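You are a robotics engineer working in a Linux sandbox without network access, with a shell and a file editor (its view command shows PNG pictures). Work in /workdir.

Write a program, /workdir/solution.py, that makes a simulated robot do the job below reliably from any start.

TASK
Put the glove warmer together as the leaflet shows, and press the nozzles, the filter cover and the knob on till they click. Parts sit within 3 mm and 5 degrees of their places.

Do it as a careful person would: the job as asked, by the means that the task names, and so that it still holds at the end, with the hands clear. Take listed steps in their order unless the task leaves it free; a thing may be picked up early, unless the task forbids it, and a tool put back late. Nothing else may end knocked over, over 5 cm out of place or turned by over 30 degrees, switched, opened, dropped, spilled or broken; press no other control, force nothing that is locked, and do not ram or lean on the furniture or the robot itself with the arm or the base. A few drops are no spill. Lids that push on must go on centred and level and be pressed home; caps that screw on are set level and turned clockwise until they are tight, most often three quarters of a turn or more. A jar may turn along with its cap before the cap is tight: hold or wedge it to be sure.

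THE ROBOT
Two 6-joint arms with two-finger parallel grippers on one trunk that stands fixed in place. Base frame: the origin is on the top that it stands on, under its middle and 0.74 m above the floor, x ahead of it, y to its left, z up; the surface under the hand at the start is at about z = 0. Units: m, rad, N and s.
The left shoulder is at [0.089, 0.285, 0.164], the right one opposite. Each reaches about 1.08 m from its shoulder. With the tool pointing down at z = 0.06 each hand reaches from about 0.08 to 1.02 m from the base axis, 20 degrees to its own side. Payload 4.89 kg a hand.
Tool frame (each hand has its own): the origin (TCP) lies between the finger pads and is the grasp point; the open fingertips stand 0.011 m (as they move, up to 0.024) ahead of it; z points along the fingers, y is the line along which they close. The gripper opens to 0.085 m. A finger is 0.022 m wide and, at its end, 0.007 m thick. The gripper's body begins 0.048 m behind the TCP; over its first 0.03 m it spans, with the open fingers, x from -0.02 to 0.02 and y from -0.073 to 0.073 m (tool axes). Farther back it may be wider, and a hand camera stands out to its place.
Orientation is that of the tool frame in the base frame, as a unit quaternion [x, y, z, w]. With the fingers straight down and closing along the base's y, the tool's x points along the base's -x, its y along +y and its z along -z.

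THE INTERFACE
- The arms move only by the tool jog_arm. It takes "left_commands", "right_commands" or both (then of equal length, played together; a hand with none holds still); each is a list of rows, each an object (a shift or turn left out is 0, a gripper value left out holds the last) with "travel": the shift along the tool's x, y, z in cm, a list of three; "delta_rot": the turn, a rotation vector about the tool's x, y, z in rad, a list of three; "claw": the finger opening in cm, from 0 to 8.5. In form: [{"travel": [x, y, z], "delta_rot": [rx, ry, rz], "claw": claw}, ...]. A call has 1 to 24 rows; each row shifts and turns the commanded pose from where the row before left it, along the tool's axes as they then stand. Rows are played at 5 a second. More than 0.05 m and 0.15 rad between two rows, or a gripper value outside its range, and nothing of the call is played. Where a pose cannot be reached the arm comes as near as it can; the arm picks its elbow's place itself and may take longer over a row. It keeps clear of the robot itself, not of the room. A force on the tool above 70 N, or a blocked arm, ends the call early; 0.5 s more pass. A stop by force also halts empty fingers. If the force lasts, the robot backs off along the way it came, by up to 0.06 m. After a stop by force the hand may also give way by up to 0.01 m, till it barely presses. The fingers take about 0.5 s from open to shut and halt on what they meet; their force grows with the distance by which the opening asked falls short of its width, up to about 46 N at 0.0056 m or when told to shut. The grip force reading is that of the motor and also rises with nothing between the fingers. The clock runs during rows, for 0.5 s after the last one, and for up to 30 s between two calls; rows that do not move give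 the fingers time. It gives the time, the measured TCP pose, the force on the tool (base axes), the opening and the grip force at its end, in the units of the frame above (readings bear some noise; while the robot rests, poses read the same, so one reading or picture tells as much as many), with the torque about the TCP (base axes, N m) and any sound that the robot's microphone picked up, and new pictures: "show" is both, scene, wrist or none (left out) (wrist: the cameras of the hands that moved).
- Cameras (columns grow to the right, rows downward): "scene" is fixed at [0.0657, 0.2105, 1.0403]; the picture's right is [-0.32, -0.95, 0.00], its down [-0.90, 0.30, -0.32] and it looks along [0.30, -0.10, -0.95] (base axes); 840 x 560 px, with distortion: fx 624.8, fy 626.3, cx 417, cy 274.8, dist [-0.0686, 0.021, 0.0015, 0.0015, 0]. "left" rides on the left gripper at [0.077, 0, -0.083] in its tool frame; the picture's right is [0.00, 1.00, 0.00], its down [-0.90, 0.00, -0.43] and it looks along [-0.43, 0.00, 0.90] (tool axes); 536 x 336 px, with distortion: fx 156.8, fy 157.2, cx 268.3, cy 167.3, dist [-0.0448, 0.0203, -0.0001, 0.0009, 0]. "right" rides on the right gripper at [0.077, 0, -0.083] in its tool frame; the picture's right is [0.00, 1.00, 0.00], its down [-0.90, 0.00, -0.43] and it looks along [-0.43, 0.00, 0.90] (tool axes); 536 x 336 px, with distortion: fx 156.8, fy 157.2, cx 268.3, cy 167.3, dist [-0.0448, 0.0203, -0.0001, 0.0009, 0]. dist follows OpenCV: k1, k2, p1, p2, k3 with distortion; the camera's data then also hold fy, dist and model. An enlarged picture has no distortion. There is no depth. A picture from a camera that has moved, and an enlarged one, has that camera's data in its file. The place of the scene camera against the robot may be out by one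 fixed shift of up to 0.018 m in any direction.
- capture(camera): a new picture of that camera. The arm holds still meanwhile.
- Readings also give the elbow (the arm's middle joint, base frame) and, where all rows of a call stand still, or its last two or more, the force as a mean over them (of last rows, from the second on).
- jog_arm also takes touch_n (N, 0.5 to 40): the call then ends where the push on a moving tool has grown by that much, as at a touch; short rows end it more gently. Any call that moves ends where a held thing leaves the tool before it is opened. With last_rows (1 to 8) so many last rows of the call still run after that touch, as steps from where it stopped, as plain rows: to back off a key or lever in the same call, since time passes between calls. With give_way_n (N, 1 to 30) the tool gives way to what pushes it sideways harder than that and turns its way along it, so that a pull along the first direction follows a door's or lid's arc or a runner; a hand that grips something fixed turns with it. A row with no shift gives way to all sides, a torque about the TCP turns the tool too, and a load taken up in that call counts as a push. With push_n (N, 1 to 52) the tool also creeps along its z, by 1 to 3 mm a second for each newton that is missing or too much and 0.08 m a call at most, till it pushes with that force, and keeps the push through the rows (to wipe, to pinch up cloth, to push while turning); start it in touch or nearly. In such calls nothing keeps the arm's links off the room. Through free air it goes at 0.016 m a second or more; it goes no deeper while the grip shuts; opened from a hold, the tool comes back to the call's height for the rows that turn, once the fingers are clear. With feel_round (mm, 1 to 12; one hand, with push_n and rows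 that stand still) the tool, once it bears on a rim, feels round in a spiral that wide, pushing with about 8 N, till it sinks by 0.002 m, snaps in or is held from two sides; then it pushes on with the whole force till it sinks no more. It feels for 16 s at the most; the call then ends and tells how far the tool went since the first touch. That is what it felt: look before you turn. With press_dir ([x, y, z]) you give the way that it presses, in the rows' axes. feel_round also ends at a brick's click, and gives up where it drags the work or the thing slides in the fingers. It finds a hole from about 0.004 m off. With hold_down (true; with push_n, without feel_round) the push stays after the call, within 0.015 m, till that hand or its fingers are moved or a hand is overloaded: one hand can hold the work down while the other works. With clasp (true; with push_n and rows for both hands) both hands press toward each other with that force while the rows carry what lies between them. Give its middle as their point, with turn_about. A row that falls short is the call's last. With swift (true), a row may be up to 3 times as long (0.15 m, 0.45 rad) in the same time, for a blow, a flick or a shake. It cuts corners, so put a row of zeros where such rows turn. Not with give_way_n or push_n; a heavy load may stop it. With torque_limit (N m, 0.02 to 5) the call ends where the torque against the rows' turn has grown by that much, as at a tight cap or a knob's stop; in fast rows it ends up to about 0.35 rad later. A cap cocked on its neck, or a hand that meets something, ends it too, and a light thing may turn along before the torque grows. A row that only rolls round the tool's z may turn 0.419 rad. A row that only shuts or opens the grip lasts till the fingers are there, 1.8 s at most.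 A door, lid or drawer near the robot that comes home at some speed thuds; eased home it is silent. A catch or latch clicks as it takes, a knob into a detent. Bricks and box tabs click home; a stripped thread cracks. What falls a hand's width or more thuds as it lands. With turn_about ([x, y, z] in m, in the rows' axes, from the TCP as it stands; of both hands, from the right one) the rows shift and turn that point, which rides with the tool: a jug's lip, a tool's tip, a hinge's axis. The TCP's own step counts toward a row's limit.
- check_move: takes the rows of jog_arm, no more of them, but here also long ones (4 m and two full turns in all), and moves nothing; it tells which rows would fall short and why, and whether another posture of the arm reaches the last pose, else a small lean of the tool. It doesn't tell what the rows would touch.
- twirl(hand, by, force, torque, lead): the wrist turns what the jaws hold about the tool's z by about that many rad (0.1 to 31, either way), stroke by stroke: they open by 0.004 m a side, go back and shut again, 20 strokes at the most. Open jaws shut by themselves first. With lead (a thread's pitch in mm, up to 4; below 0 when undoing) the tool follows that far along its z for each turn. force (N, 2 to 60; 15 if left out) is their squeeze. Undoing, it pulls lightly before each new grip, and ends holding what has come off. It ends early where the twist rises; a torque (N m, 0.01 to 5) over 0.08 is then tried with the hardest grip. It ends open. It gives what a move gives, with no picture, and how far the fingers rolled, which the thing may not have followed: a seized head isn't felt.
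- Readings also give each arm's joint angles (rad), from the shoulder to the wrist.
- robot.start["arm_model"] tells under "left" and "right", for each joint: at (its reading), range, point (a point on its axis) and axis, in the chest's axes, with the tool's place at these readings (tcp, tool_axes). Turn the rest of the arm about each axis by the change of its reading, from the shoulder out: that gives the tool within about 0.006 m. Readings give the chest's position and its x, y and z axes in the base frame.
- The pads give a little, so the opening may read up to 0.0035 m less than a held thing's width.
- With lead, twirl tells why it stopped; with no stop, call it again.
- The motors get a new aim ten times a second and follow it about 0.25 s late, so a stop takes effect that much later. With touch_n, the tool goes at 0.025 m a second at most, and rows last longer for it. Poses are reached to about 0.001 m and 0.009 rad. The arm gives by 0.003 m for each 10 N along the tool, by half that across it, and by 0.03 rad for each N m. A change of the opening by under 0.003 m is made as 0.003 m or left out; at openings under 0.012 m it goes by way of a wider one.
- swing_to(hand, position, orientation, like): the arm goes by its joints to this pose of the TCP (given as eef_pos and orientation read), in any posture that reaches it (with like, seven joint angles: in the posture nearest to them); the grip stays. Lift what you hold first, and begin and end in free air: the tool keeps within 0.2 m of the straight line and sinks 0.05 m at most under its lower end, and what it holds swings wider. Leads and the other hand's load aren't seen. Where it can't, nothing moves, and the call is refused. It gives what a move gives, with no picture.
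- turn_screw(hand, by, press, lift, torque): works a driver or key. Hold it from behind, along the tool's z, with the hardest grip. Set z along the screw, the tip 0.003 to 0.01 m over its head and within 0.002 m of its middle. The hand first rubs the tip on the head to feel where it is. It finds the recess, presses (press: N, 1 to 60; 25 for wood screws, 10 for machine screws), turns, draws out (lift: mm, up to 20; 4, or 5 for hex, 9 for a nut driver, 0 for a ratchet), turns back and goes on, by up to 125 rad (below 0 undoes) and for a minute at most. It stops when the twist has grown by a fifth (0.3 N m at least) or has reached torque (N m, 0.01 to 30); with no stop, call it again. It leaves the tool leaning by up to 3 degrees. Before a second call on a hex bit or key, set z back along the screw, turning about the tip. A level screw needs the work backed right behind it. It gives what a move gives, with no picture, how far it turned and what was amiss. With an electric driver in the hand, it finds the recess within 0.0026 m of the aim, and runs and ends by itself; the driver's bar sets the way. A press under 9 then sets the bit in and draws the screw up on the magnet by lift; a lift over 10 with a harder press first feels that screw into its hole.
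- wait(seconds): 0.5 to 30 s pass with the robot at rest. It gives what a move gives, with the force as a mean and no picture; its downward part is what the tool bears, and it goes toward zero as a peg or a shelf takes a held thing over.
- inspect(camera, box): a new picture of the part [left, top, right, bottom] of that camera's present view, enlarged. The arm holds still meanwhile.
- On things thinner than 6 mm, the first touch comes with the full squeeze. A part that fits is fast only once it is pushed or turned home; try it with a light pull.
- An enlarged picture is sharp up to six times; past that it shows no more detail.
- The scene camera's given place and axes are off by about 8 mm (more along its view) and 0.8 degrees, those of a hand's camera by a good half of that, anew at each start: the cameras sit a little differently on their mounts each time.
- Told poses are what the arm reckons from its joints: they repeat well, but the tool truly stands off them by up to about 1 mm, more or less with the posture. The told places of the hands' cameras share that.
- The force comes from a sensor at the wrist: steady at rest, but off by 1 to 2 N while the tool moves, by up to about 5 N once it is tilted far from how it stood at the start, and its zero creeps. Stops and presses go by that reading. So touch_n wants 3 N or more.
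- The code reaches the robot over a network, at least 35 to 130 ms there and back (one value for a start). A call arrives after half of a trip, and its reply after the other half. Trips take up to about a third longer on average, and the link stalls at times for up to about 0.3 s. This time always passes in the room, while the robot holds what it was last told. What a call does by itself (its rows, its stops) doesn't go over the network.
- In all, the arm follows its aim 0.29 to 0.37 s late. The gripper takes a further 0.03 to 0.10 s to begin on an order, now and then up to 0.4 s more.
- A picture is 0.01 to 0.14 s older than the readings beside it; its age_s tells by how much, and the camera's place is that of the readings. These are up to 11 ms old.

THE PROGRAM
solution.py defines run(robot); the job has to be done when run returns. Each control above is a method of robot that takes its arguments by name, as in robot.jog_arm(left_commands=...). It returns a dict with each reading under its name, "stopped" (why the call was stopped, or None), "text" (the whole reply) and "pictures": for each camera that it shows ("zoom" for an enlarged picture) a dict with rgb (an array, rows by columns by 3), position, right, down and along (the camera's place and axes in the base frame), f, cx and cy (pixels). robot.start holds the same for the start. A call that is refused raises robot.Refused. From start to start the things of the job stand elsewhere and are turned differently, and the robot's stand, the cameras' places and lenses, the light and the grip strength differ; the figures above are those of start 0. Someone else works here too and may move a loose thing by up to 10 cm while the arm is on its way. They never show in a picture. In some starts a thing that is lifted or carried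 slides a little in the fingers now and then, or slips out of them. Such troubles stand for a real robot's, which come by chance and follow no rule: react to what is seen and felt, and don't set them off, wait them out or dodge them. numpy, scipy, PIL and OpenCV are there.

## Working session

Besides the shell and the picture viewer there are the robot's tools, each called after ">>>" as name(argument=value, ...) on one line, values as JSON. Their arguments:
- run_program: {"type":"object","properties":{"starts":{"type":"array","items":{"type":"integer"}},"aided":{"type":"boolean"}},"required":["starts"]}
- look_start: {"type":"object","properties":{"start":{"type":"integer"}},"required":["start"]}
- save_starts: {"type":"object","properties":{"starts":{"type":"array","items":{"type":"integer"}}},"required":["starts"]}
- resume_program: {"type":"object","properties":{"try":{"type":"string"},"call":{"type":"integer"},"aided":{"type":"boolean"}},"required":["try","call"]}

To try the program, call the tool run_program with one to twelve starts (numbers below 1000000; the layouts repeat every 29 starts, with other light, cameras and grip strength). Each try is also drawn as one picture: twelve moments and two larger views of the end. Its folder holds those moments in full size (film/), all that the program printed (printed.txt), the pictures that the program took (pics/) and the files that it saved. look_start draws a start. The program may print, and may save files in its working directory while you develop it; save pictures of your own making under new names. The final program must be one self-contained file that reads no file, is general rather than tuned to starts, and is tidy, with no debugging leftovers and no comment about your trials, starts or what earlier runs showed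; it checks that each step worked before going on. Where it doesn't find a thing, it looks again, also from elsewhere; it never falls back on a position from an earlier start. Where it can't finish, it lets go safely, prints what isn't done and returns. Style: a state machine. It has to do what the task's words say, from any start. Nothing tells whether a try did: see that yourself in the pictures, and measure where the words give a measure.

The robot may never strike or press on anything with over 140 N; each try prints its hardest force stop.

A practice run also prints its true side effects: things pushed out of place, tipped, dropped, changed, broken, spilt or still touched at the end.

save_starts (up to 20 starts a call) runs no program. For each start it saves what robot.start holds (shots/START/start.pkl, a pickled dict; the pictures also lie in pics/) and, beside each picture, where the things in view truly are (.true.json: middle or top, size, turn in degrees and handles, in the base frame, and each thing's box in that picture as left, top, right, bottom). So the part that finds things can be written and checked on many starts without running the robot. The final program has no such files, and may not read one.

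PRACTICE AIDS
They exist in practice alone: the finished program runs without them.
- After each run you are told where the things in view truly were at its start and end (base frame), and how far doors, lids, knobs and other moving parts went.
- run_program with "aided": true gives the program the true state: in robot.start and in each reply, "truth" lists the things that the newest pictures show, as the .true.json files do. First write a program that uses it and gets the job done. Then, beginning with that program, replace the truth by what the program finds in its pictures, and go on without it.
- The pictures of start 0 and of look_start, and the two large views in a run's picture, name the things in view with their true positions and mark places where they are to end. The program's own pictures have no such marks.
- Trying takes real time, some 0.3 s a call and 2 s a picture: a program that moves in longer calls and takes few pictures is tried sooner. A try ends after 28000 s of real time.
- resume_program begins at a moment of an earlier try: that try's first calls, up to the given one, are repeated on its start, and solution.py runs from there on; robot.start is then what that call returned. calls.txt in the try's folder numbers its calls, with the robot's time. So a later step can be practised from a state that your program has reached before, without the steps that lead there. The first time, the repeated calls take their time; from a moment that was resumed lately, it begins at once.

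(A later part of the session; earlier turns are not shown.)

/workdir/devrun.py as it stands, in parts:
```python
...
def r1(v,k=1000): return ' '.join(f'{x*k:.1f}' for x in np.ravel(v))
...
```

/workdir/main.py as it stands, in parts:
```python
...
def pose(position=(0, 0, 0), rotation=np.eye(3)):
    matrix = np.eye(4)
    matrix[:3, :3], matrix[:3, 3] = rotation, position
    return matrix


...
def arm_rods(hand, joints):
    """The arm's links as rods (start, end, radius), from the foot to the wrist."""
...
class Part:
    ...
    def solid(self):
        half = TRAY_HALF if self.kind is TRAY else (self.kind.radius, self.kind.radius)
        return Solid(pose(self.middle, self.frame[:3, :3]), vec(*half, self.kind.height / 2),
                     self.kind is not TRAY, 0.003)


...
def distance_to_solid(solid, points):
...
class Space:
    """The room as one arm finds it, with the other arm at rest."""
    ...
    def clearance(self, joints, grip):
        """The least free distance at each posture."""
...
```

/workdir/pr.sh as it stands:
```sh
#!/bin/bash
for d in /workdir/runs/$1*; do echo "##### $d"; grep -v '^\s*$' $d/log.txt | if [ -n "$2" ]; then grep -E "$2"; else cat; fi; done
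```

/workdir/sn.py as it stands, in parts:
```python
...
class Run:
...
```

>>> run_program(starts=[30,31,32,34,36,37,39,40,41,42], aided=true)

```text
start 30: the program ran to its end; ended at 711 s after 475 calls; force stops 0; side effects: none; picture: runs/020_start30/film.png
truly, at the start (base frame, m): warmer base middle [0.256, 0.141, 0.04], turned -82.0 degrees; short tube middle [0.224, 0.37, 0.056], turned -85.0 degrees; long tube middle [0.421, 0.388, 0.083], turned -85.0 degrees; long tube middle [0.355, 0.382, 0.083], turned -85.0 degrees; short tube middle [0.29, 0.376, 0.056], turned -85.0 degrees; air filter middle [0.288, 0.517, 0.014], turned -91.0 degrees; drip tray middle [0.393, -0.094, 0.01], turned -93.0 degrees; nozzle middle [0.138, -0.147, 0.024], turned -94.0 degrees; nozzle middle [0.216, -0.074, 0.03], turned -90.0 degrees; nozzle middle [0.321, -0.165, 0.03], turned -75.0 degrees; nozzle middle [0.309, -0.064, 0.024], turned -93.0 degrees; filter cover middle [0.384, 0.51, 0.01], turned -106.0 degrees; timer knob middle [0.404, -0.223, 0.01], turned -90.0 degrees; leaflet middle [0.57, 0.043, 0.133], turned -84.0 degrees; tube holder middle [0.323, 0.379, 0.011], turned -85.0 degrees; leaflet middle [0.851, 0.15, 0.133], turned 90.0 degrees
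truly, at the end (base frame, m): warmer base middle [0.256, 0.141, 0.04], turned -82.0 degrees; short tube middle [0.281, 0.257, 0.105], turned -37.0 degrees; long tube middle [0.302, 0.11, 0.132], turned -137.0 degrees; long tube middle [0.292, 0.183, 0.132], turned -127.0 degrees; short tube middle [0.312, 0.037, 0.105], turned -148.0 degrees; air filter middle [0.206, 0.234, 0.069], turned -172.0 degrees; drip tray middle [0.22, 0.128, 0.065], turned -82.0 degrees; nozzle middle [0.312, 0.037, 0.165], turned -125.0 degrees; nozzle middle [0.292, 0.183, 0.225], turned -52.0 degrees; nozzle middle [0.302, 0.11, 0.226], turned -48.0 degrees; nozzle middle [0.28, 0.257, 0.164], turned -25.0 degrees; filter cover middle [0.206, 0.235, 0.079], turned -168.0 degrees; timer knob middle [0.235, 0.029, 0.067], turned -42.0 degrees
grasp: the filter cover didn't come along
grasp: the fingers haven't taken the drip tray
approach: the drip tray has been moved
approach: there is no clear way
The glove warmer is put together.

start 31: the program ran to its end; ended at 719 s after 474 calls; force stops 0; side effects: none; picture: runs/020_start31/film.png
truly, at the start (base frame, m): warmer base middle [0.241, 0.165, 0.04], turned -82.0 degrees; short tube middle [0.217, 0.392, 0.056], turned -91.0 degrees; long tube middle [0.415, 0.388, 0.083], turned -91.0 degrees; long tube middle [0.349, 0.389, 0.083], turned -91.0 degrees; short tube middle [0.283, 0.39, 0.056], turned -91.0 degrees; air filter middle [0.202, 0.468, 0.014], turned -89.0 degrees; drip tray middle [0.412, -0.046, 0.01], turned -88.0 degrees; nozzle middle [0.229, -0.07, 0.024], turned -91.0 degrees; nozzle middle [0.14, -0.067, 0.03], turned -57.0 degrees; nozzle middle [0.316, -0.188, 0.03],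 turned -88.0 degrees; nozzle middle [0.301, -0.067, 0.024], turned -119.0 degrees; filter cover middle [0.444, 0.499, 0.01], turned -89.0 degrees; timer knob middle [0.422, -0.174, 0.01], turned -111.0 degrees; leaflet middle [0.583, 0.198, 0.133], turned -87.0 degrees; tube holder middle [0.316, 0.39, 0.011], turned -91.0 degrees; leaflet middle [0.851, 0.15, 0.133], turned 90.0 degrees
truly, at the end (base frame, m): warmer base middle [0.267, 0.122, 0.04], turned -82.0 degrees; short tube middle [0.293, 0.237, 0.105], turned -23.0 degrees; long tube middle [0.313, 0.091, 0.132], turned -142.0 degrees; long tube middle [0.303, 0.164, 0.132], turned -142.0 degrees; short tube middle [0.324, 0.017, 0.105], turned -163.0 degrees; drip tray middle [0.232, 0.11, 0.065], turned -82.0 degrees; nozzle middle [0.324, 0.017, 0.164], turned -92.0 degrees; nozzle middle [0.303, 0.164, 0.225], turned -58.0 degrees; nozzle middle [0.313, 0.091, 0.225], turned -70.0 degrees; nozzle middle [0.293, 0.237, 0.164], turned -41.0 degrees; filter cover middle [0.218, 0.216, 0.079], turned -140.0 degrees; timer knob middle [0.247, 0.01, 0.067], turned -67.0 degrees; leaflet middle [0.583, 0.198, 0.133], turned -87.0 degrees
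calibrate: the views of the base don't agree
The glove warmer is put together.

start 32: the program ran to its end; ended at 657 s after 460 calls; force stops 0; side effects: none; picture: runs/020_start32/film.png
truly, at the start (base frame, m): warmer base middle [0.239, 0.141, 0.04], turned -104.0 degrees; short tube middle [0.219, 0.365, 0.056], turned -87.0 degrees; long tube middle [0.416, 0.375, 0.083], turned -87.0 degrees; long tube middle [0.35, 0.372, 0.083], turned -87.0 degrees; short tube middle [0.285, 0.369, 0.056], turned -87.0 degrees; air filter middle [0.215, 0.467, 0.014], turned -70.0 degrees; drip tray middle [0.416, 0.001, 0.01], turned -81.0 degrees; nozzle middle [0.362, -0.131, 0.024], turned -96.0 degrees; nozzle middle [0.241, -0.088, 0.03], turned -79.0 degrees; nozzle middle [0.424, -0.124, 0.03], turned -73.0 degrees; nozzle middle [0.299, -0.109, 0.024], turned -95.0 degrees; filter cover middle [0.335, 0.509, 0.01], turned -95.0 degrees; timer knob middle [0.461, -0.193, 0.01], turned -129.0 degrees; leaflet middle [0.594, 0.167, 0.133], turned -91.0 degrees; tube holder middle [0.317, 0.37, 0.011], turned -87.0 degrees; leaflet middle [0.851, 0.15, 0.133], turned 90.0 degrees
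truly, at the end (base frame, m): warmer base middle [0.293, 0.1, 0.04], turned -99.0 degrees; short tube middle [0.352, 0.203, 0.105], turned -47.0 degrees; long tube middle [0.327, 0.056, 0.132], turned -136.0 degrees; long tube middle [0.34, 0.13, 0.132], turned -136.0 degrees; short tube middle [0.315, -0.016, 0.105], turned -157.0 degrees; drip tray middle [0.255, 0.099, 0.065], turned -99.0 degrees; nozzle middle [0.352, 0.203, 0.164], turned -75.0 degrees; nozzle middle [0.327, 0.056, 0.225], turned -58.0 degrees; nozzle middle [0.339, 0.13, 0.225], turned -63.0 degrees; nozzle middle [0.315, -0.016, 0.164], turned -85.0 degrees; filter cover middle [0.274, 0.205, 0.079], turned -154.0 degrees; timer knob middle [0.239, 0.0, 0.067], turned -99.0 degrees; leaflet middle [0.594, 0.167, 0.133], turned -91.0 degrees
calibrate: the views of the base don't agree
The glove warmer is put together.

start 34: the program ran to its end; ended at 496 s after 290 calls; force stops 0; side effects: none; picture: runs/020_start34/film.png
truly, at the start (base frame, m): warmer base middle [0.276, 0.152, 0.04], turned -88.0 degrees; short tube middle [0.176, 0.38, 0.056], turned -87.0 degrees; long tube middle [0.374, 0.389, 0.083], turned -87.0 degrees; long tube middle [0.308, 0.386, 0.083], turned -87.0 degrees; short tube middle [0.242, 0.383, 0.056], turned -87.0 degrees; air filter middle [0.204, 0.513, 0.014], turned -69.0 degrees; drip tray middle [0.433, 0.029, 0.01], turned -102.0 degrees; nozzle middle [0.253, -0.147, 0.024], turned -121.0 degrees; nozzle middle [0.124, 0.029, 0.03], turned -70.0 degrees; nozzle middle [0.205, -0.075, 0.03], turned -92.0 degrees; nozzle middle [0.315, -0.081, 0.024], turned -68.0 degrees; filter cover middle [0.343, 0.489, 0.01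], turned -109.0 degrees; timer knob middle [0.326, -0.198, 0.01], turned -120.0 degrees; leaflet middle [0.598, 0.177, 0.133], turned -89.0 degrees; tube holder middle [0.275, 0.385, 0.011], turned -87.0 degrees; leaflet middle [0.851, 0.15, 0.133], turned 90.0 degrees
truly, at the end (base frame, m): warmer base middle [0.275, 0.152, 0.04], turned -87.0 degrees; short tube middle [0.188, 0.43, 0.028], turned 37.0 degrees; long tube middle [0.318, 0.116, 0.132], turned -125.0 degrees; long tube middle [0.316, 0.19, 0.132], turned -135.0 degrees; short tube middle [0.321, 0.043, 0.105], turned -145.0 degrees; drip tray middle [0.239, 0.143, 0.065], turned -88.0 degrees; nozzle middle [0.253, -0.147, 0.024], turned -121.0 degrees; nozzle middle [0.124, 0.029, 0.03], turned -70.0 degrees; nozzle middle [0.205, -0.075, 0.03], turned -92.0 degrees; nozzle middle [0.315, -0.081, 0.024], turned -68.0 degrees; filter cover middle [0.235, 0.25, 0.079], turned 170.0 degrees; timer knob middle [0.244, 0.042, 0.067], turned -77.0 degrees
approach: there is no clear way
approach: there is no clear way
approach: there is no clear way
approach: there is no clear way
Not done: short tube, orange nozzle, orange nozzle, teal nozzle, teal nozzle.
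finish: there is no clear way

start 36: the program ran to its end; ended at 661 s after 449 calls; force stops 0; side effects: none; picture: runs/020_start36/film.png
truly, at the start (base frame, m): warmer base middle [0.325, 0.162, 0.04], turned -91.0 degrees; short tube middle [0.21, 0.37, 0.056], turned -84.0 degrees; long tube middle [0.407, 0.39, 0.083], turned -84.0 degrees; long tube middle [0.342, 0.383, 0.083], turned -84.0 degrees; short tube middle [0.276, 0.376, 0.056], turned -84.0 degrees; air filter middle [0.244, 0.501, 0.014], turned -70.0 degrees; drip tray middle [0.409, -0.088, 0.01], turned -90.0 degrees; nozzle middle [0.22, -0.169, 0.024], turned -127.0 degrees; nozzle middle [0.233, -0.091, 0.03], turned -108.0 degrees; nozzle middle [0.326, -0.193, 0.03], turned -90.0 degrees; nozzle middle [0.305, -0.045, 0.024], turned -74.0 degrees; filter cover middle [0.352, 0.475, 0.01], turned -88.0 degrees; timer knob middle [0.392, -0.237, 0.01], turned -58.0 degrees; leaflet middle [0.59, 0.168, 0.133], turned -97.0 degrees; leaflet middle [0.851, 0.15, 0.133], turned 90.0 degrees; tube holder middle [0.309, 0.38, 0.011], turned -84.0 degrees
truly, at the end (base frame, m): warmer base middle [0.325, 0.162, 0.04], turned -91.0 degrees; short tube middle [0.368, 0.272, 0.105], turned 124.0 degrees; long tube middle [0.367, 0.124, 0.132], turned -125.0 degrees; long tube middle [0.367, 0.198, 0.132], turned -125.0 degrees; short tube middle [0.366, 0.05, 0.105], turned -145.0 degrees; drip tray middle [0.289, 0.155, 0.065], turned -91.0 degrees; nozzle middle [0.366, 0.05, 0.164], turned -147.0 degrees; nozzle middle [0.367, 0.197, 0.225], turned -98.0 degrees; nozzle middle [0.367, 0.124, 0.225], turned -60.0 degrees; nozzle middle [0.368, 0.272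, 0.164], turned -74.0 degrees; filter cover middle [0.291, 0.262, 0.079], turned -28.0 degrees; timer knob middle [0.289, 0.054, 0.067], turned 16.0 degrees; leaflet middle [0.59, 0.168, 0.133], turned -97.0 degrees
The glove warmer is put together.

start 37: the program ran to its end; ended at 684 s after 490 calls; force stops 0; side effects: none; picture: runs/020_start37/film.png
truly, at the start (base frame, m): warmer base middle [0.245, 0.153, 0.04], turned -79.0 degrees; short tube middle [0.239, 0.374, 0.056], turned -85.0 degrees; long tube middle [0.437, 0.391, 0.083], turned -85.0 degrees; long tube middle [0.371, 0.386, 0.083], turned -85.0 degrees; short tube middle [0.305, 0.38, 0.056], turned -85.0 degrees; air filter middle [0.27, 0.52, 0.014], turned -61.0 degrees; drip tray middle [0.43, -0.075, 0.01], turned -88.0 degrees; nozzle middle [0.146, -0.169, 0.024], turned -97.0 degrees; nozzle middle [0.157, -0.055, 0.03], turned -61.0 degrees; nozzle middle [0.322, -0.162, 0.03], turned -114.0 degrees; nozzle middle [0.306, -0.089, 0.024], turned -55.0 degrees; filter cover middle [0.426, 0.496, 0.01], turned -77.0 degrees; timer knob middle [0.53, -0.15, 0.01], turned -100.0 degrees; leaflet middle [0.613, 0.122, 0.133], turned -93.0 degrees; tube holder middle [0.338, 0.383, 0.011], turned -85.0 degrees; leaflet middle [0.851, 0.15, 0.133], turned 90.0 degrees
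truly, at the end (base frame, m): warmer base middle [0.245, 0.153, 0.04], turned -80.0 degrees; short tube middle [0.266, 0.27, 0.105], turned -54.0 degrees; long tube middle [0.292, 0.124, 0.132], turned -137.0 degrees; long tube middle [0.279, 0.197, 0.132], turned -124.0 degrees; short tube middle [0.307, 0.052, 0.105], turned -145.0 degrees; drip tray middle [0.211, 0.139, 0.065], turned -79.0 degrees; nozzle middle [0.307, 0.052, 0.164], turned -136.0 degrees; nozzle middle [0.279, 0.197, 0.225], turned -10.0 degrees; nozzle middle [0.292, 0.124, 0.225], turned -93.0 degrees; nozzle middle [0.266, 0.27, 0.164], turned -2.0 degrees; filter cover middle [0.192, 0.245, 0.079], turned -122.0 degrees; timer knob middle [0.23, 0.041, 0.067], turned -58.0 degrees
insert: the drip tray doesn't go in
insert: the drip tray doesn't go in
insert: the drip tray doesn't go in
insert: the drip tray doesn't go in
The glove warmer is put together.

start 39: the program ran to its end; ended at 656 s after 443 calls; force stops 0; side effects: none; picture: runs/020_start39/film.png
truly, at the start (base frame, m): warmer base middle [0.283, 0.126, 0.04], turned -90.0 degrees; short tube middle [0.204, 0.335, 0.056], turned -81.0 degrees; long tube middle [0.399, 0.367, 0.083], turned -81.0 degrees; long tube middle [0.334, 0.356, 0.083], turned -81.0 degrees; short tube middle [0.269, 0.346, 0.056], turned -81.0 degrees; air filter middle [0.226, 0.469, 0.014], turned -75.0 degrees; drip tray middle [0.412, -0.07, 0.01], turned -79.0 degrees; nozzle middle [0.113, -0.101, 0.024], turned -53.0 degrees; nozzle middle [0.315, -0.193, 0.03], turned -91.0 degrees; nozzle middle [0.332, -0.086, 0.024], turned -110.0 degrees; filter cover middle [0.458, 0.494, 0.01], turned -65.0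 degrees; timer knob middle [0.416, -0.174, 0.01], turned -113.0 degrees; leaflet middle [0.578, 0.212, 0.133], turned -95.0 degrees; tube holder middle [0.302, 0.351, 0.011], turned -81.0 degrees; leaflet middle [0.851, 0.15, 0.133], turned 90.0 degrees
truly, at the end (base frame, m): warmer base middle [0.283, 0.126, 0.04], turned -90.0 degrees; short tube middle [0.326, 0.237, 0.105], turned -20.0 degrees; long tube middle [0.325, 0.089, 0.132], turned -132.0 degrees; long tube middle [0.325, 0.162, 0.132], turned -120.0 degrees; short tube middle [0.324, 0.016, 0.105], turned -131.0 degrees; drip tray middle [0.246, 0.118, 0.065], turned -90.0 degrees; nozzle middle [0.326, 0.237, 0.164], turned -53.0 degrees; nozzle middle [0.325, 0.089, 0.225], turned -95.0 degrees; nozzle middle [0.325, 0.162, 0.226], turned -62.0 degrees; nozzle middle [0.324, 0.016, 0.164], turned 169.0 degrees; filter cover middle [0.248, 0.226, 0.079], turned -116.0 degrees; timer knob middle [0.247, 0.018, 0.067], turned -73.0 degrees; leaflet middle [0.578, 0.212, 0.133], turned -95.0 degrees
align: the place of the teal nozzle can't be made out
The glove warmer is put together.

start 40: the program ran to its end; ended at 639 s after 438 calls; force stops 0; side effects: none; picture: runs/020_start40/film.png
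truly, at the start (base frame, m): warmer base middle [0.276, 0.123, 0.04], turned -88.0 degrees; short tube middle [0.259, 0.359, 0.056], turned -83.0 degrees; long tube middle [0.455, 0.384, 0.083], turned -83.0 degrees; long tube middle [0.39, 0.376, 0.083], turned -83.0 degrees; short tube middle [0.325, 0.367, 0.056], turned -83.0 degrees; air filter middle [0.298, 0.483, 0.014], turned -58.0 degrees; drip tray middle [0.43, -0.075, 0.01], turned -95.0 degrees; nozzle middle [0.234, -0.161, 0.024], turned -85.0 degrees; nozzle middle [0.153, 0.04, 0.03], turned -95.0 degrees; nozzle middle [0.238, -0.073, 0.03], turned -102.0 degrees; nozzle middle [0.41, 0.064, 0.024], turned -70.0 degrees; filter cover middle [0.423, 0.498, 0.01], turned -122.0 degrees; timer knob middle [0.41, -0.197, 0.01], turned -93.0 degrees; leaflet middle [0.599, 0.046, 0.133], turned -96.0 degrees; tube holder middle [0.357, 0.372, 0.011], turned -83.0 degrees; leaflet middle [0.851, 0.15, 0.133], turned 90.0 degrees
truly, at the end (base frame, m): warmer base middle [0.276, 0.123, 0.04], turned -88.0 degrees; short tube middle [0.314, 0.235, 0.105], turned -30.0 degrees; long tube middle [0.318, 0.087, 0.132], turned -130.0 degrees; long tube middle [0.315, 0.162, 0.132], turned -130.0 degrees; short tube middle [0.321, 0.013, 0.105], turned -141.0 degrees; drip tray middle [0.239, 0.114, 0.065], turned -88.0 degrees; nozzle middle [0.321, 0.013, 0.164], turned -74.0 degrees; nozzle middle [0.318, 0.087, 0.225], turned -113.0 degrees; nozzle middle [0.315, 0.162, 0.225], turned -70.0 degrees; nozzle middle [0.313, 0.235, 0.165], turned -58.0 degrees; filter cover middle [0.236, 0.221, 0.079], turned -179.0 degrees; timer knob middle [0.244, 0.014, 0.067], turned -58.0 degrees
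The glove warmer is put together.

start 41: the program ran to its end; ended at 638 s after 424 calls; force stops 0; side effects: none; picture: runs/020_start41/film.png
truly, at the start (base frame, m): warmer base middle [0.269, 0.145, 0.04], turned -88.0 degrees; long tube middle [0.408, 0.359, 0.083], turned -90.0 degrees; long tube middle [0.342, 0.359, 0.083], turned -90.0 degrees; short tube middle [0.276, 0.36, 0.056], turned -90.0 degrees; air filter middle [0.33, 0.49, 0.014], turned -92.0 degrees; drip tray middle [0.432, -0.012, 0.01], turned -78.0 degrees; nozzle middle [0.22, -0.149, 0.024], turned -105.0 degrees; nozzle middle [0.198, -0.061, 0.03], turned -78.0 degrees; nozzle middle [0.406, -0.12, 0.03], turned -77.0 degrees; nozzle middle [0.339, -0.096, 0.024], turned -71.0 degrees; filter cover middle [0.406, 0.503, 0.01], turned -104.0 degrees; timer knob middle [0.392, -0.225, 0.01], turned -80.0 degrees; leaflet middle [0.595, 0.224, 0.133], turned -89.0 degrees; tube holder middle [0.309, 0.359, 0.011], turned -90.0 degrees; leaflet middle [0.851, 0.15, 0.133], turned 90.0 degrees
truly, at the end (base frame, m): warmer base middle [0.27, 0.145, 0.04], turned -88.0 degrees; short tube middle [0.308, 0.258, 0.105], turned -17.0 degrees; long tube middle [0.312, 0.109, 0.132], turned -129.0 degrees; long tube middle [0.31, 0.183, 0.132], turned -128.0 degrees; short tube middle [0.315, 0.035, 0.105], turned -148.0 degrees; air filter middle [0.231, 0.244, 0.069], turned -180.0 degrees; drip tray middle [0.233, 0.136, 0.065], turned -88.0 degrees; nozzle middle [0.315, 0.035, 0.164], turned -74.0 degrees; nozzle middle [0.31, 0.183, 0.225], turned -36.0 degrees; nozzle middle [0.312, 0.109, 0.225], turned -46.0 degrees; nozzle middle [0.308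, 0.258, 0.164], turned -19.0 degrees; filter cover middle [0.231, 0.244, 0.079], turned -152.0 degrees; timer knob middle [0.237, 0.036, 0.067], turned -38.0 degrees; leaflet middle [0.595, 0.224, 0.133], turned -89.0 degrees
The glove warmer is put together.

start 42: the program ran to its end; ended at 688 s after 471 calls; force stops 0; side effects: none; picture: runs/020_start42/film.png
truly, at the start (base frame, m): warmer base middle [0.273, 0.105, 0.04], turned -93.0 degrees; short tube middle [0.197, 0.344, 0.056], turned -97.0 degrees; long tube middle [0.393, 0.319, 0.083], turned -97.0 degrees; long tube middle [0.328, 0.327, 0.083], turned -98.0 degrees; short tube middle [0.262, 0.335, 0.056], turned -97.0 degrees; drip tray middle [0.353, -0.153, 0.01], turned -100.0 degrees; nozzle middle [0.155, -0.091, 0.03], turned -70.0 degrees; nozzle middle [0.258, -0.204, 0.03], turned -94.0 degrees; nozzle middle [0.243, -0.135, 0.024], turned -66.0 degrees; filter cover middle [0.355, 0.452, 0.01], turned -56.0 degrees; timer knob middle [0.441, -0.236, 0.01], turned -87.0 degrees; leaflet middle [0.532, 0.039, 0.133], turned -98.0 degrees; leaflet middle [0.801, 0.1, 0.133], turned 90.0 degrees; tube holder middle [0.295, 0.331, 0.011], turned -97.0 degrees; wing nut middle [0.97, -0.275, 0.013], turned 90.0 degrees; wing nut middle [0.97, -0.205, 0.013], turned 90.0 degrees
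truly, at the end (base frame, m): warmer base middle [0.273, 0.105, 0.04], turned -93.0 degrees; short tube middle [0.32, 0.213, 0.105], turned 100.0 degrees; long tube middle [0.313, 0.065, 0.132], turned -150.0 degrees; long tube middle [0.316, 0.14, 0.132], turned -142.0 degrees; short tube middle [0.309, -0.009, 0.105], turned -151.0 degrees; drip tray middle [0.237, 0.098, 0.065], turned -93.0 degrees; nozzle middle [0.309, -0.009, 0.164], turned -157.0 degrees; nozzle middle [0.316, 0.14, 0.225], turned -33.0 degrees; nozzle middle [0.313, 0.065, 0.225], turned 23.0 degrees; nozzle middle [0.32, 0.213, 0.164], turned -49.0 degrees; filter cover middle [0.242, 0.206, 0.079], turned -119.0 degrees; timer knob middle [0.233, -0.002, 0.067], turned -39.0 degrees
grasp: the fingers haven't taken the air filter
grasp: the fingers haven't taken the air filter
grasp: the fingers haven't taken the air filter
carry: the arm fell short
The glove warmer is put together.
```

```bash
cd /workdir; cp main.py w/main_v2.py; ./pr.sh 020_start34 | cut -c1-170 | awk '/== short tube/{n++} n>=2' | head -50
```

```text
plan [254-253] t=381.6 cpu 0.6 == short tube left cost 1.3 lean 30 pick 130 at [0.19  0.374 0.006] 
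    #257 base(1) sup 0.00 sight 0.00 moved 0.0 0.0 yaw -87.54 | err 0.0 0.3 yaw -87.0
    #257 short tube sup 0.00 sight 1.00 moved 1.9 -1.5 0.0 tilt 0.0 | err 15.6 -7.6 -0.5 tilt 0
approach: the short tube has been moved
recover [258-259] t=392.0 cpu 0.0 
plan [260-259] t=392.0 cpu 0.0 
search [260-266] t=402.6 cpu 0.5 
plan [267-266] t=402.6 cpu 0.4 == short tube left cost 1.7 lean 50 pick 150 at [0.175 0.38  0.006] 
approach: there is no clear way
recover [268-269] t=410.8 cpu 0.0 
plan [270-269] t=410.8 cpu 0.4 == short tube left cost 2.4 lean -40 pick -40 at [0.175 0.38  0.006] 
approach: there is no clear way
recover [270-271] t=420.3 cpu 0.0 
plan [272-271] t=420.3 cpu 0.4 == short tube left cost 2.5 lean 70 pick 170 at [0.175 0.38  0.006] 
approach: there is no clear way
recover [272-273] t=427.8 cpu 0.0 
plan [274-273] t=427.8 cpu 0.4 == short tube left cost 3.0 lean 40 pick 130 at [0.175 0.38  0.006] 
approach: there is no clear way
recover [274-275] t=435.8 cpu 0.0 
plan [276-275] t=435.8 cpu 0.4 == short tube left cost 3.7 lean 70 pick 90 at [0.175 0.38  0.006] 
approach: there is no clear way
recover [276-277] t=444.1 cpu 0.0 
plan [278-277] t=444.1 cpu 0.4 == short tube left cost 3.9 lean -40 pick -40 at [0.175 0.38  0.006] 
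approach: there is no clear way
recover [278-279] t=455.2 cpu 0.0 
plan [280-279] t=455.2 cpu 0.4 == short tube left cost 4.2 lean 70 pick 180 at [0.175 0.38  0.006] 
approach: there is no clear way
recover [280-281] t=462.1 cpu 0.0 
plan [282-281] t=462.1 cpu 0.4 == short tube left cost 4.3 lean 40 pick 110 at [0.175 0.38  0.006] 
approach: there is no clear way
recover [282-283] t=469.0 cpu 0.0 
plan [284-283] t=469.0 cpu 0.4 == short tube left cost 4.8 lean -30 pick -50 at [0.175 0.38  0.006] 
approach: there is no clear way
recover [284-285] t=477.7 cpu 0.0 
plan [286-285] t=477.7 cpu 0.4 == short tube left cost 5.2 lean 70 pick 90 at [0.175 0.38  0.006] 
approach: there is no clear way
recover [286-286] t=481.4 cpu 0.0 
plan [287-286] t=481.4 cpu 0.4 == short tube left cost 5.3 lean 40 pick 170 at [0.175 0.38  0.006] 
approach: there is no clear way
recover [287-287] t=484.0 cpu 0.0 
plan [288-287] t=484.0 cpu 0.4 == short tube left cost 5.5 lean -40 pick -10 at [0.175 0.38  0.006] 
approach: there is no clear way
recover [288-288] t=489.5 cpu 0.0 
plan [289-288] t=489.5 cpu 0.4 == short tube left cost 5.9 lean 40 pick 110 at [0.175 0.38  0.006] 
approach: there is no clear way
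recover [289-289] t=492.9 cpu 0.0 
plan [290-289] t=492.9 cpu 0.4 == short tube left cost 6.1 lean 70 pick 170 at [0.175 0.38  0.006] 
approach: there is no clear way
recover [290-290] t=495.8 cpu 0.0 
plan [291-290] t=495.8 cpu 0.4 == short tube left cost 6.6 lean -30 pick -50 at [0.175 0.38  0.006] 
```

View /workdir/runs/020_start34/film.png

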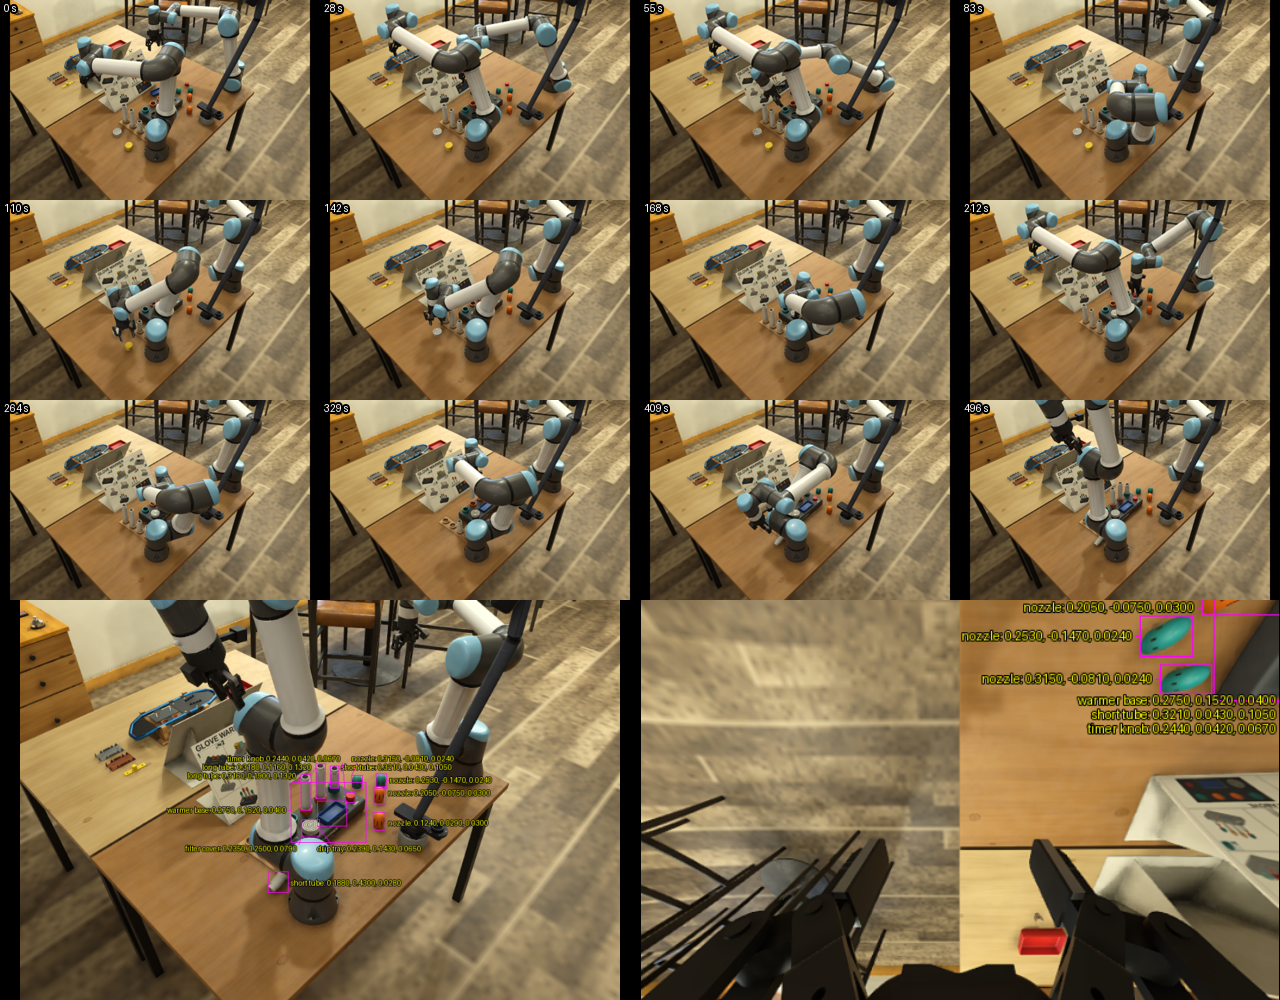

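```bash
cd /workdir && python - <<'EOF'
from sn import *
R=Run('020_start34'); tube=Part(SHORT_TUBE,pose((.176,.38,.006)))
for i,(n,kw,r) in enumerate(R.log):
    if 252<i<274:
        if 'left_eef_pos' in r:
            q=np.delete(r['left_joint angles'],2); rods=arm_rods('left',q[None])[1]
            print(i,n,len(kw.get('left_commands',[])),r['time'],q.round(2),np.round(r['left_eef_pos'],3),'bulge',r1(distance_to_solid(tube.solid(),rods[2][0])-SHOULDER_BULGE),'clear',r1(Space('left',FIXTURES+[tube.solid()]).clearance(q[None],Grip(.05))),r['heard'] if 'heard' in r else '')
        else: print(i,[(t['centre'],t['tilt']) for t in r['truth'] if t['name']=='short tube'])
EOF
./pr.sh 020_start34 | cut -c1-170 | sed -n 1,30p | grep -v 'base(1)'
```

```text
253 [([0.176, 0.38, 0.056], 0), ([0.321, 0.043, 0.105], 0)]
254 jog_arm 15 386.6 [ 0.04 -0.63  2.5   1.5   1.95 -0.76] [0.194 0.37  0.145] bulge 67.1 clear 15.9 
255 jog_arm 2 387.9 [ 0.04 -0.63  2.5   1.5   1.95 -0.76] [0.194 0.37  0.145] bulge 67.1 clear 15.9 
256 wait 0 389.0 [ 0.04 -0.63  2.5   1.5   1.95 -0.76] [0.194 0.37  0.145] bulge 67.1 clear 15.9 
257 [([0.176, 0.38, 0.056], 0), ([0.321, 0.043, 0.105], 0)]
258 wait 0 390.2 [ 0.04 -0.63  2.5   1.5   1.95 -0.76] [0.194 0.37  0.145] bulge 67.1 clear 15.9 
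259 jog_arm 5 392.0 [ 0.04 -0.67  2.36  1.32  1.95 -0.76] [0.194 0.37  0.204] bulge 67.1 clear 22.0 
260 jog_arm 9 394.6 [-0.31 -0.56  2.23  1.5   1.63 -0.31] [0.308 0.374 0.23 ] bulge 32.4 clear 32.4 
261 jog_arm 2 395.9 [-0.31 -0.56  2.23  1.5   1.63 -0.31] [0.308 0.374 0.23 ] bulge 32.4 clear 32.4 
262 wait 0 397.0 [-0.31 -0.56  2.23  1.5   1.63 -0.31] [0.308 0.374 0.23 ] bulge 32.4 clear 32.4 
263 [([0.176, 0.38, 0.056], 0), ([0.321, 0.043, 0.105], 0)]
264 jog_arm 18 401.6 [-1.59 -0.77  2.35  1.23  1.58 -0.02] [0.19  0.53  0.205] bulge -17.7 clear -17.7 
265 wait 0 402.6 [-1.59 -0.77  2.35  1.23  1.58 -0.02] [0.19  0.53  0.205] bulge -17.7 clear -17.7 
266 [([0.188, 0.43, 0.028], 108), ([0.321, 0.043, 0.105], 0)]
267 jog_arm 2 404.7 [-1.59 -0.77  2.35  1.23  1.58 -0.02] [0.19  0.53  0.205] bulge -17.7 clear -17.7 
268 wait 0 409.3 [-1.59 -0.77  2.35  1.23  1.58 -0.02] [0.19  0.53  0.205] bulge -17.7 clear -17.7 
269 jog_arm 4 410.8 [-1.59 -0.76  2.19  1.09  1.58 -0.02] [0.19  0.53  0.265] bulge -17.7 clear -17.7 
270 wait 0 418.5 [-1.59 -0.76  2.19  1.09  1.58 -0.02] [0.19  0.53  0.265] bulge -17.7 clear -17.7 
271 jog_arm 5 420.3 [-1.59 -0.73  2.03  0.95  1.58 -0.02] [0.19  0.53  0.325] bulge -17.7 clear -17.7 
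272 wait 0 426.1 [-1.59 -0.73  2.03  0.96  1.58 -0.02] [0.19  0.53  0.325] bulge -17.7 clear -17.7 
273 jog_arm 4 427.8 [-1.59 -0.68  1.85  0.83  1.58 -0.02] [0.19  0.53  0.385] bulge -17.7 clear -17.7 
##### /workdir/runs/020_start34
wake [1-2] t=3.6 cpu 0.0 
    #15 base(4) sup 0.95 sight 1.00 moved -2.8 0.2 yaw -87.73 | err 1.2 0.2 yaw -88.0 cam 1.1 -0.4 8.4 0.7 0.2 -0.2
    #15 drip tray sup 0.58 sight 1.00 moved -4.1 2.2 0.0 tilt 0.0 | err -1.1 1.2 -0.0 tilt 0
    #15 drip tray sup 0.37 sight 0.86 moved 3.9 10.5 0.0 tilt 0.0 | err -21.1 29.5 0.0 tilt 0
    #15 drip tray sup 0.40 sight 0.75 moved 6.2 0.6 0.0 tilt 0.0 | err -30.8 -16.4 -0.0 tilt 0
survey [3-15] t=20.1 cpu 5.9 
    #32 base(5) sup 0.96 sight 1.00 moved -0.2 -0.1 yaw -87.86 | err 0.9 0.1 yaw -88.0 cam 0.2 0.1 8.1 0.7 0.3 -0.1
    #50 base(5) sup 0.95 sight 1.00 moved -1.6 -0.0 yaw -87.79 | err -0.6 0.0 yaw -88.0 cam -2.6 -3.5 -3.1 -0.5 0.6 -0.2
calibrate [16-50] t=92.3 cpu 3.4 
    #54 long tube sup 0.35 sight 1.00 moved 1.9 -4.4 0.0 tilt 0.0 | err -38.1 -26.4 0.0 tilt 0
    #54 long tube sup 0.39 sight 1.00 moved -3.3 -8.5 0.0 tilt 0.0 | err -17.3 22.5 0.0 tilt 0
    #54 short tube sup 0.49 sight 0.66 moved -6.4 5.9 0.0 tilt 0.0 | err 13.6 -6.1 -0.5 tilt 0
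    #54 short tube sup 0.38 sight 0.33 moved -5.9 -9.2 0.0 tilt 0.0 | err 52.1 15.8 -0.5 tilt 0
    #54 drip tray sup 0.59 sight 1.00 moved -4.2 1.9 0.0 tilt 0.0 | err -1.2 0.9 -0.0 tilt 0
    #54 drip tray sup 0.36 sight 0.90 moved 3.8 10.3 0.0 tilt 0.0 | err -21.2 29.3 0.0 tilt 0
    #54 drip tray sup 0.41 sight 0.76 moved 6.1 0.4 0.0 tilt 0.0 | err -30.9 -16.6 -0.0 tilt 0
take_stock [51-54] t=98.8 cpu 2.8 
plan [55-54] t=98.8 cpu 0.3 == air filter left cost 2.3 lean 40 pick 160 at [0.205 0.513 0.   ] 
    #60 air filter sup 1.00 sight 1.00 moved -2.3 0.2 0.0 tilt 0.0 | err -1.1 0.5 0.0 tilt 0
grasp [61-64] t=116.8 cpu 0.0 gap 0.0455
    #70 air filter sup 1.00 sight 0.74 moved 0.8 -0.8 0.0 tilt 0.3 | err -0.3 0.7 0.2 tilt 0
insert [71-76] t=132.0 cpu 0.1 off 0.4 0.2 1.9 rot -0.1 -0.1 0.1 F [ 0.6 -0.4 -4.2] -> RELEASE
    #80 air filter sup 1.00 sight 1.00 moved -0.1 -0.1 0.0 tilt 0.0 | err -1.2 -0.0 -2.0 tilt 0
plan [81-80] t=136.3 cpu 0.5 == filter cover left cost 1.7 lean 10 pick 130 at [0.343 0.489 0.   ] 
    #86 filter cover sup 0.97 sight 1.00 moved -0.5 0.0 0.0 tilt 0.0 | err -0.5 -0.2 0.0 tilt 0
```

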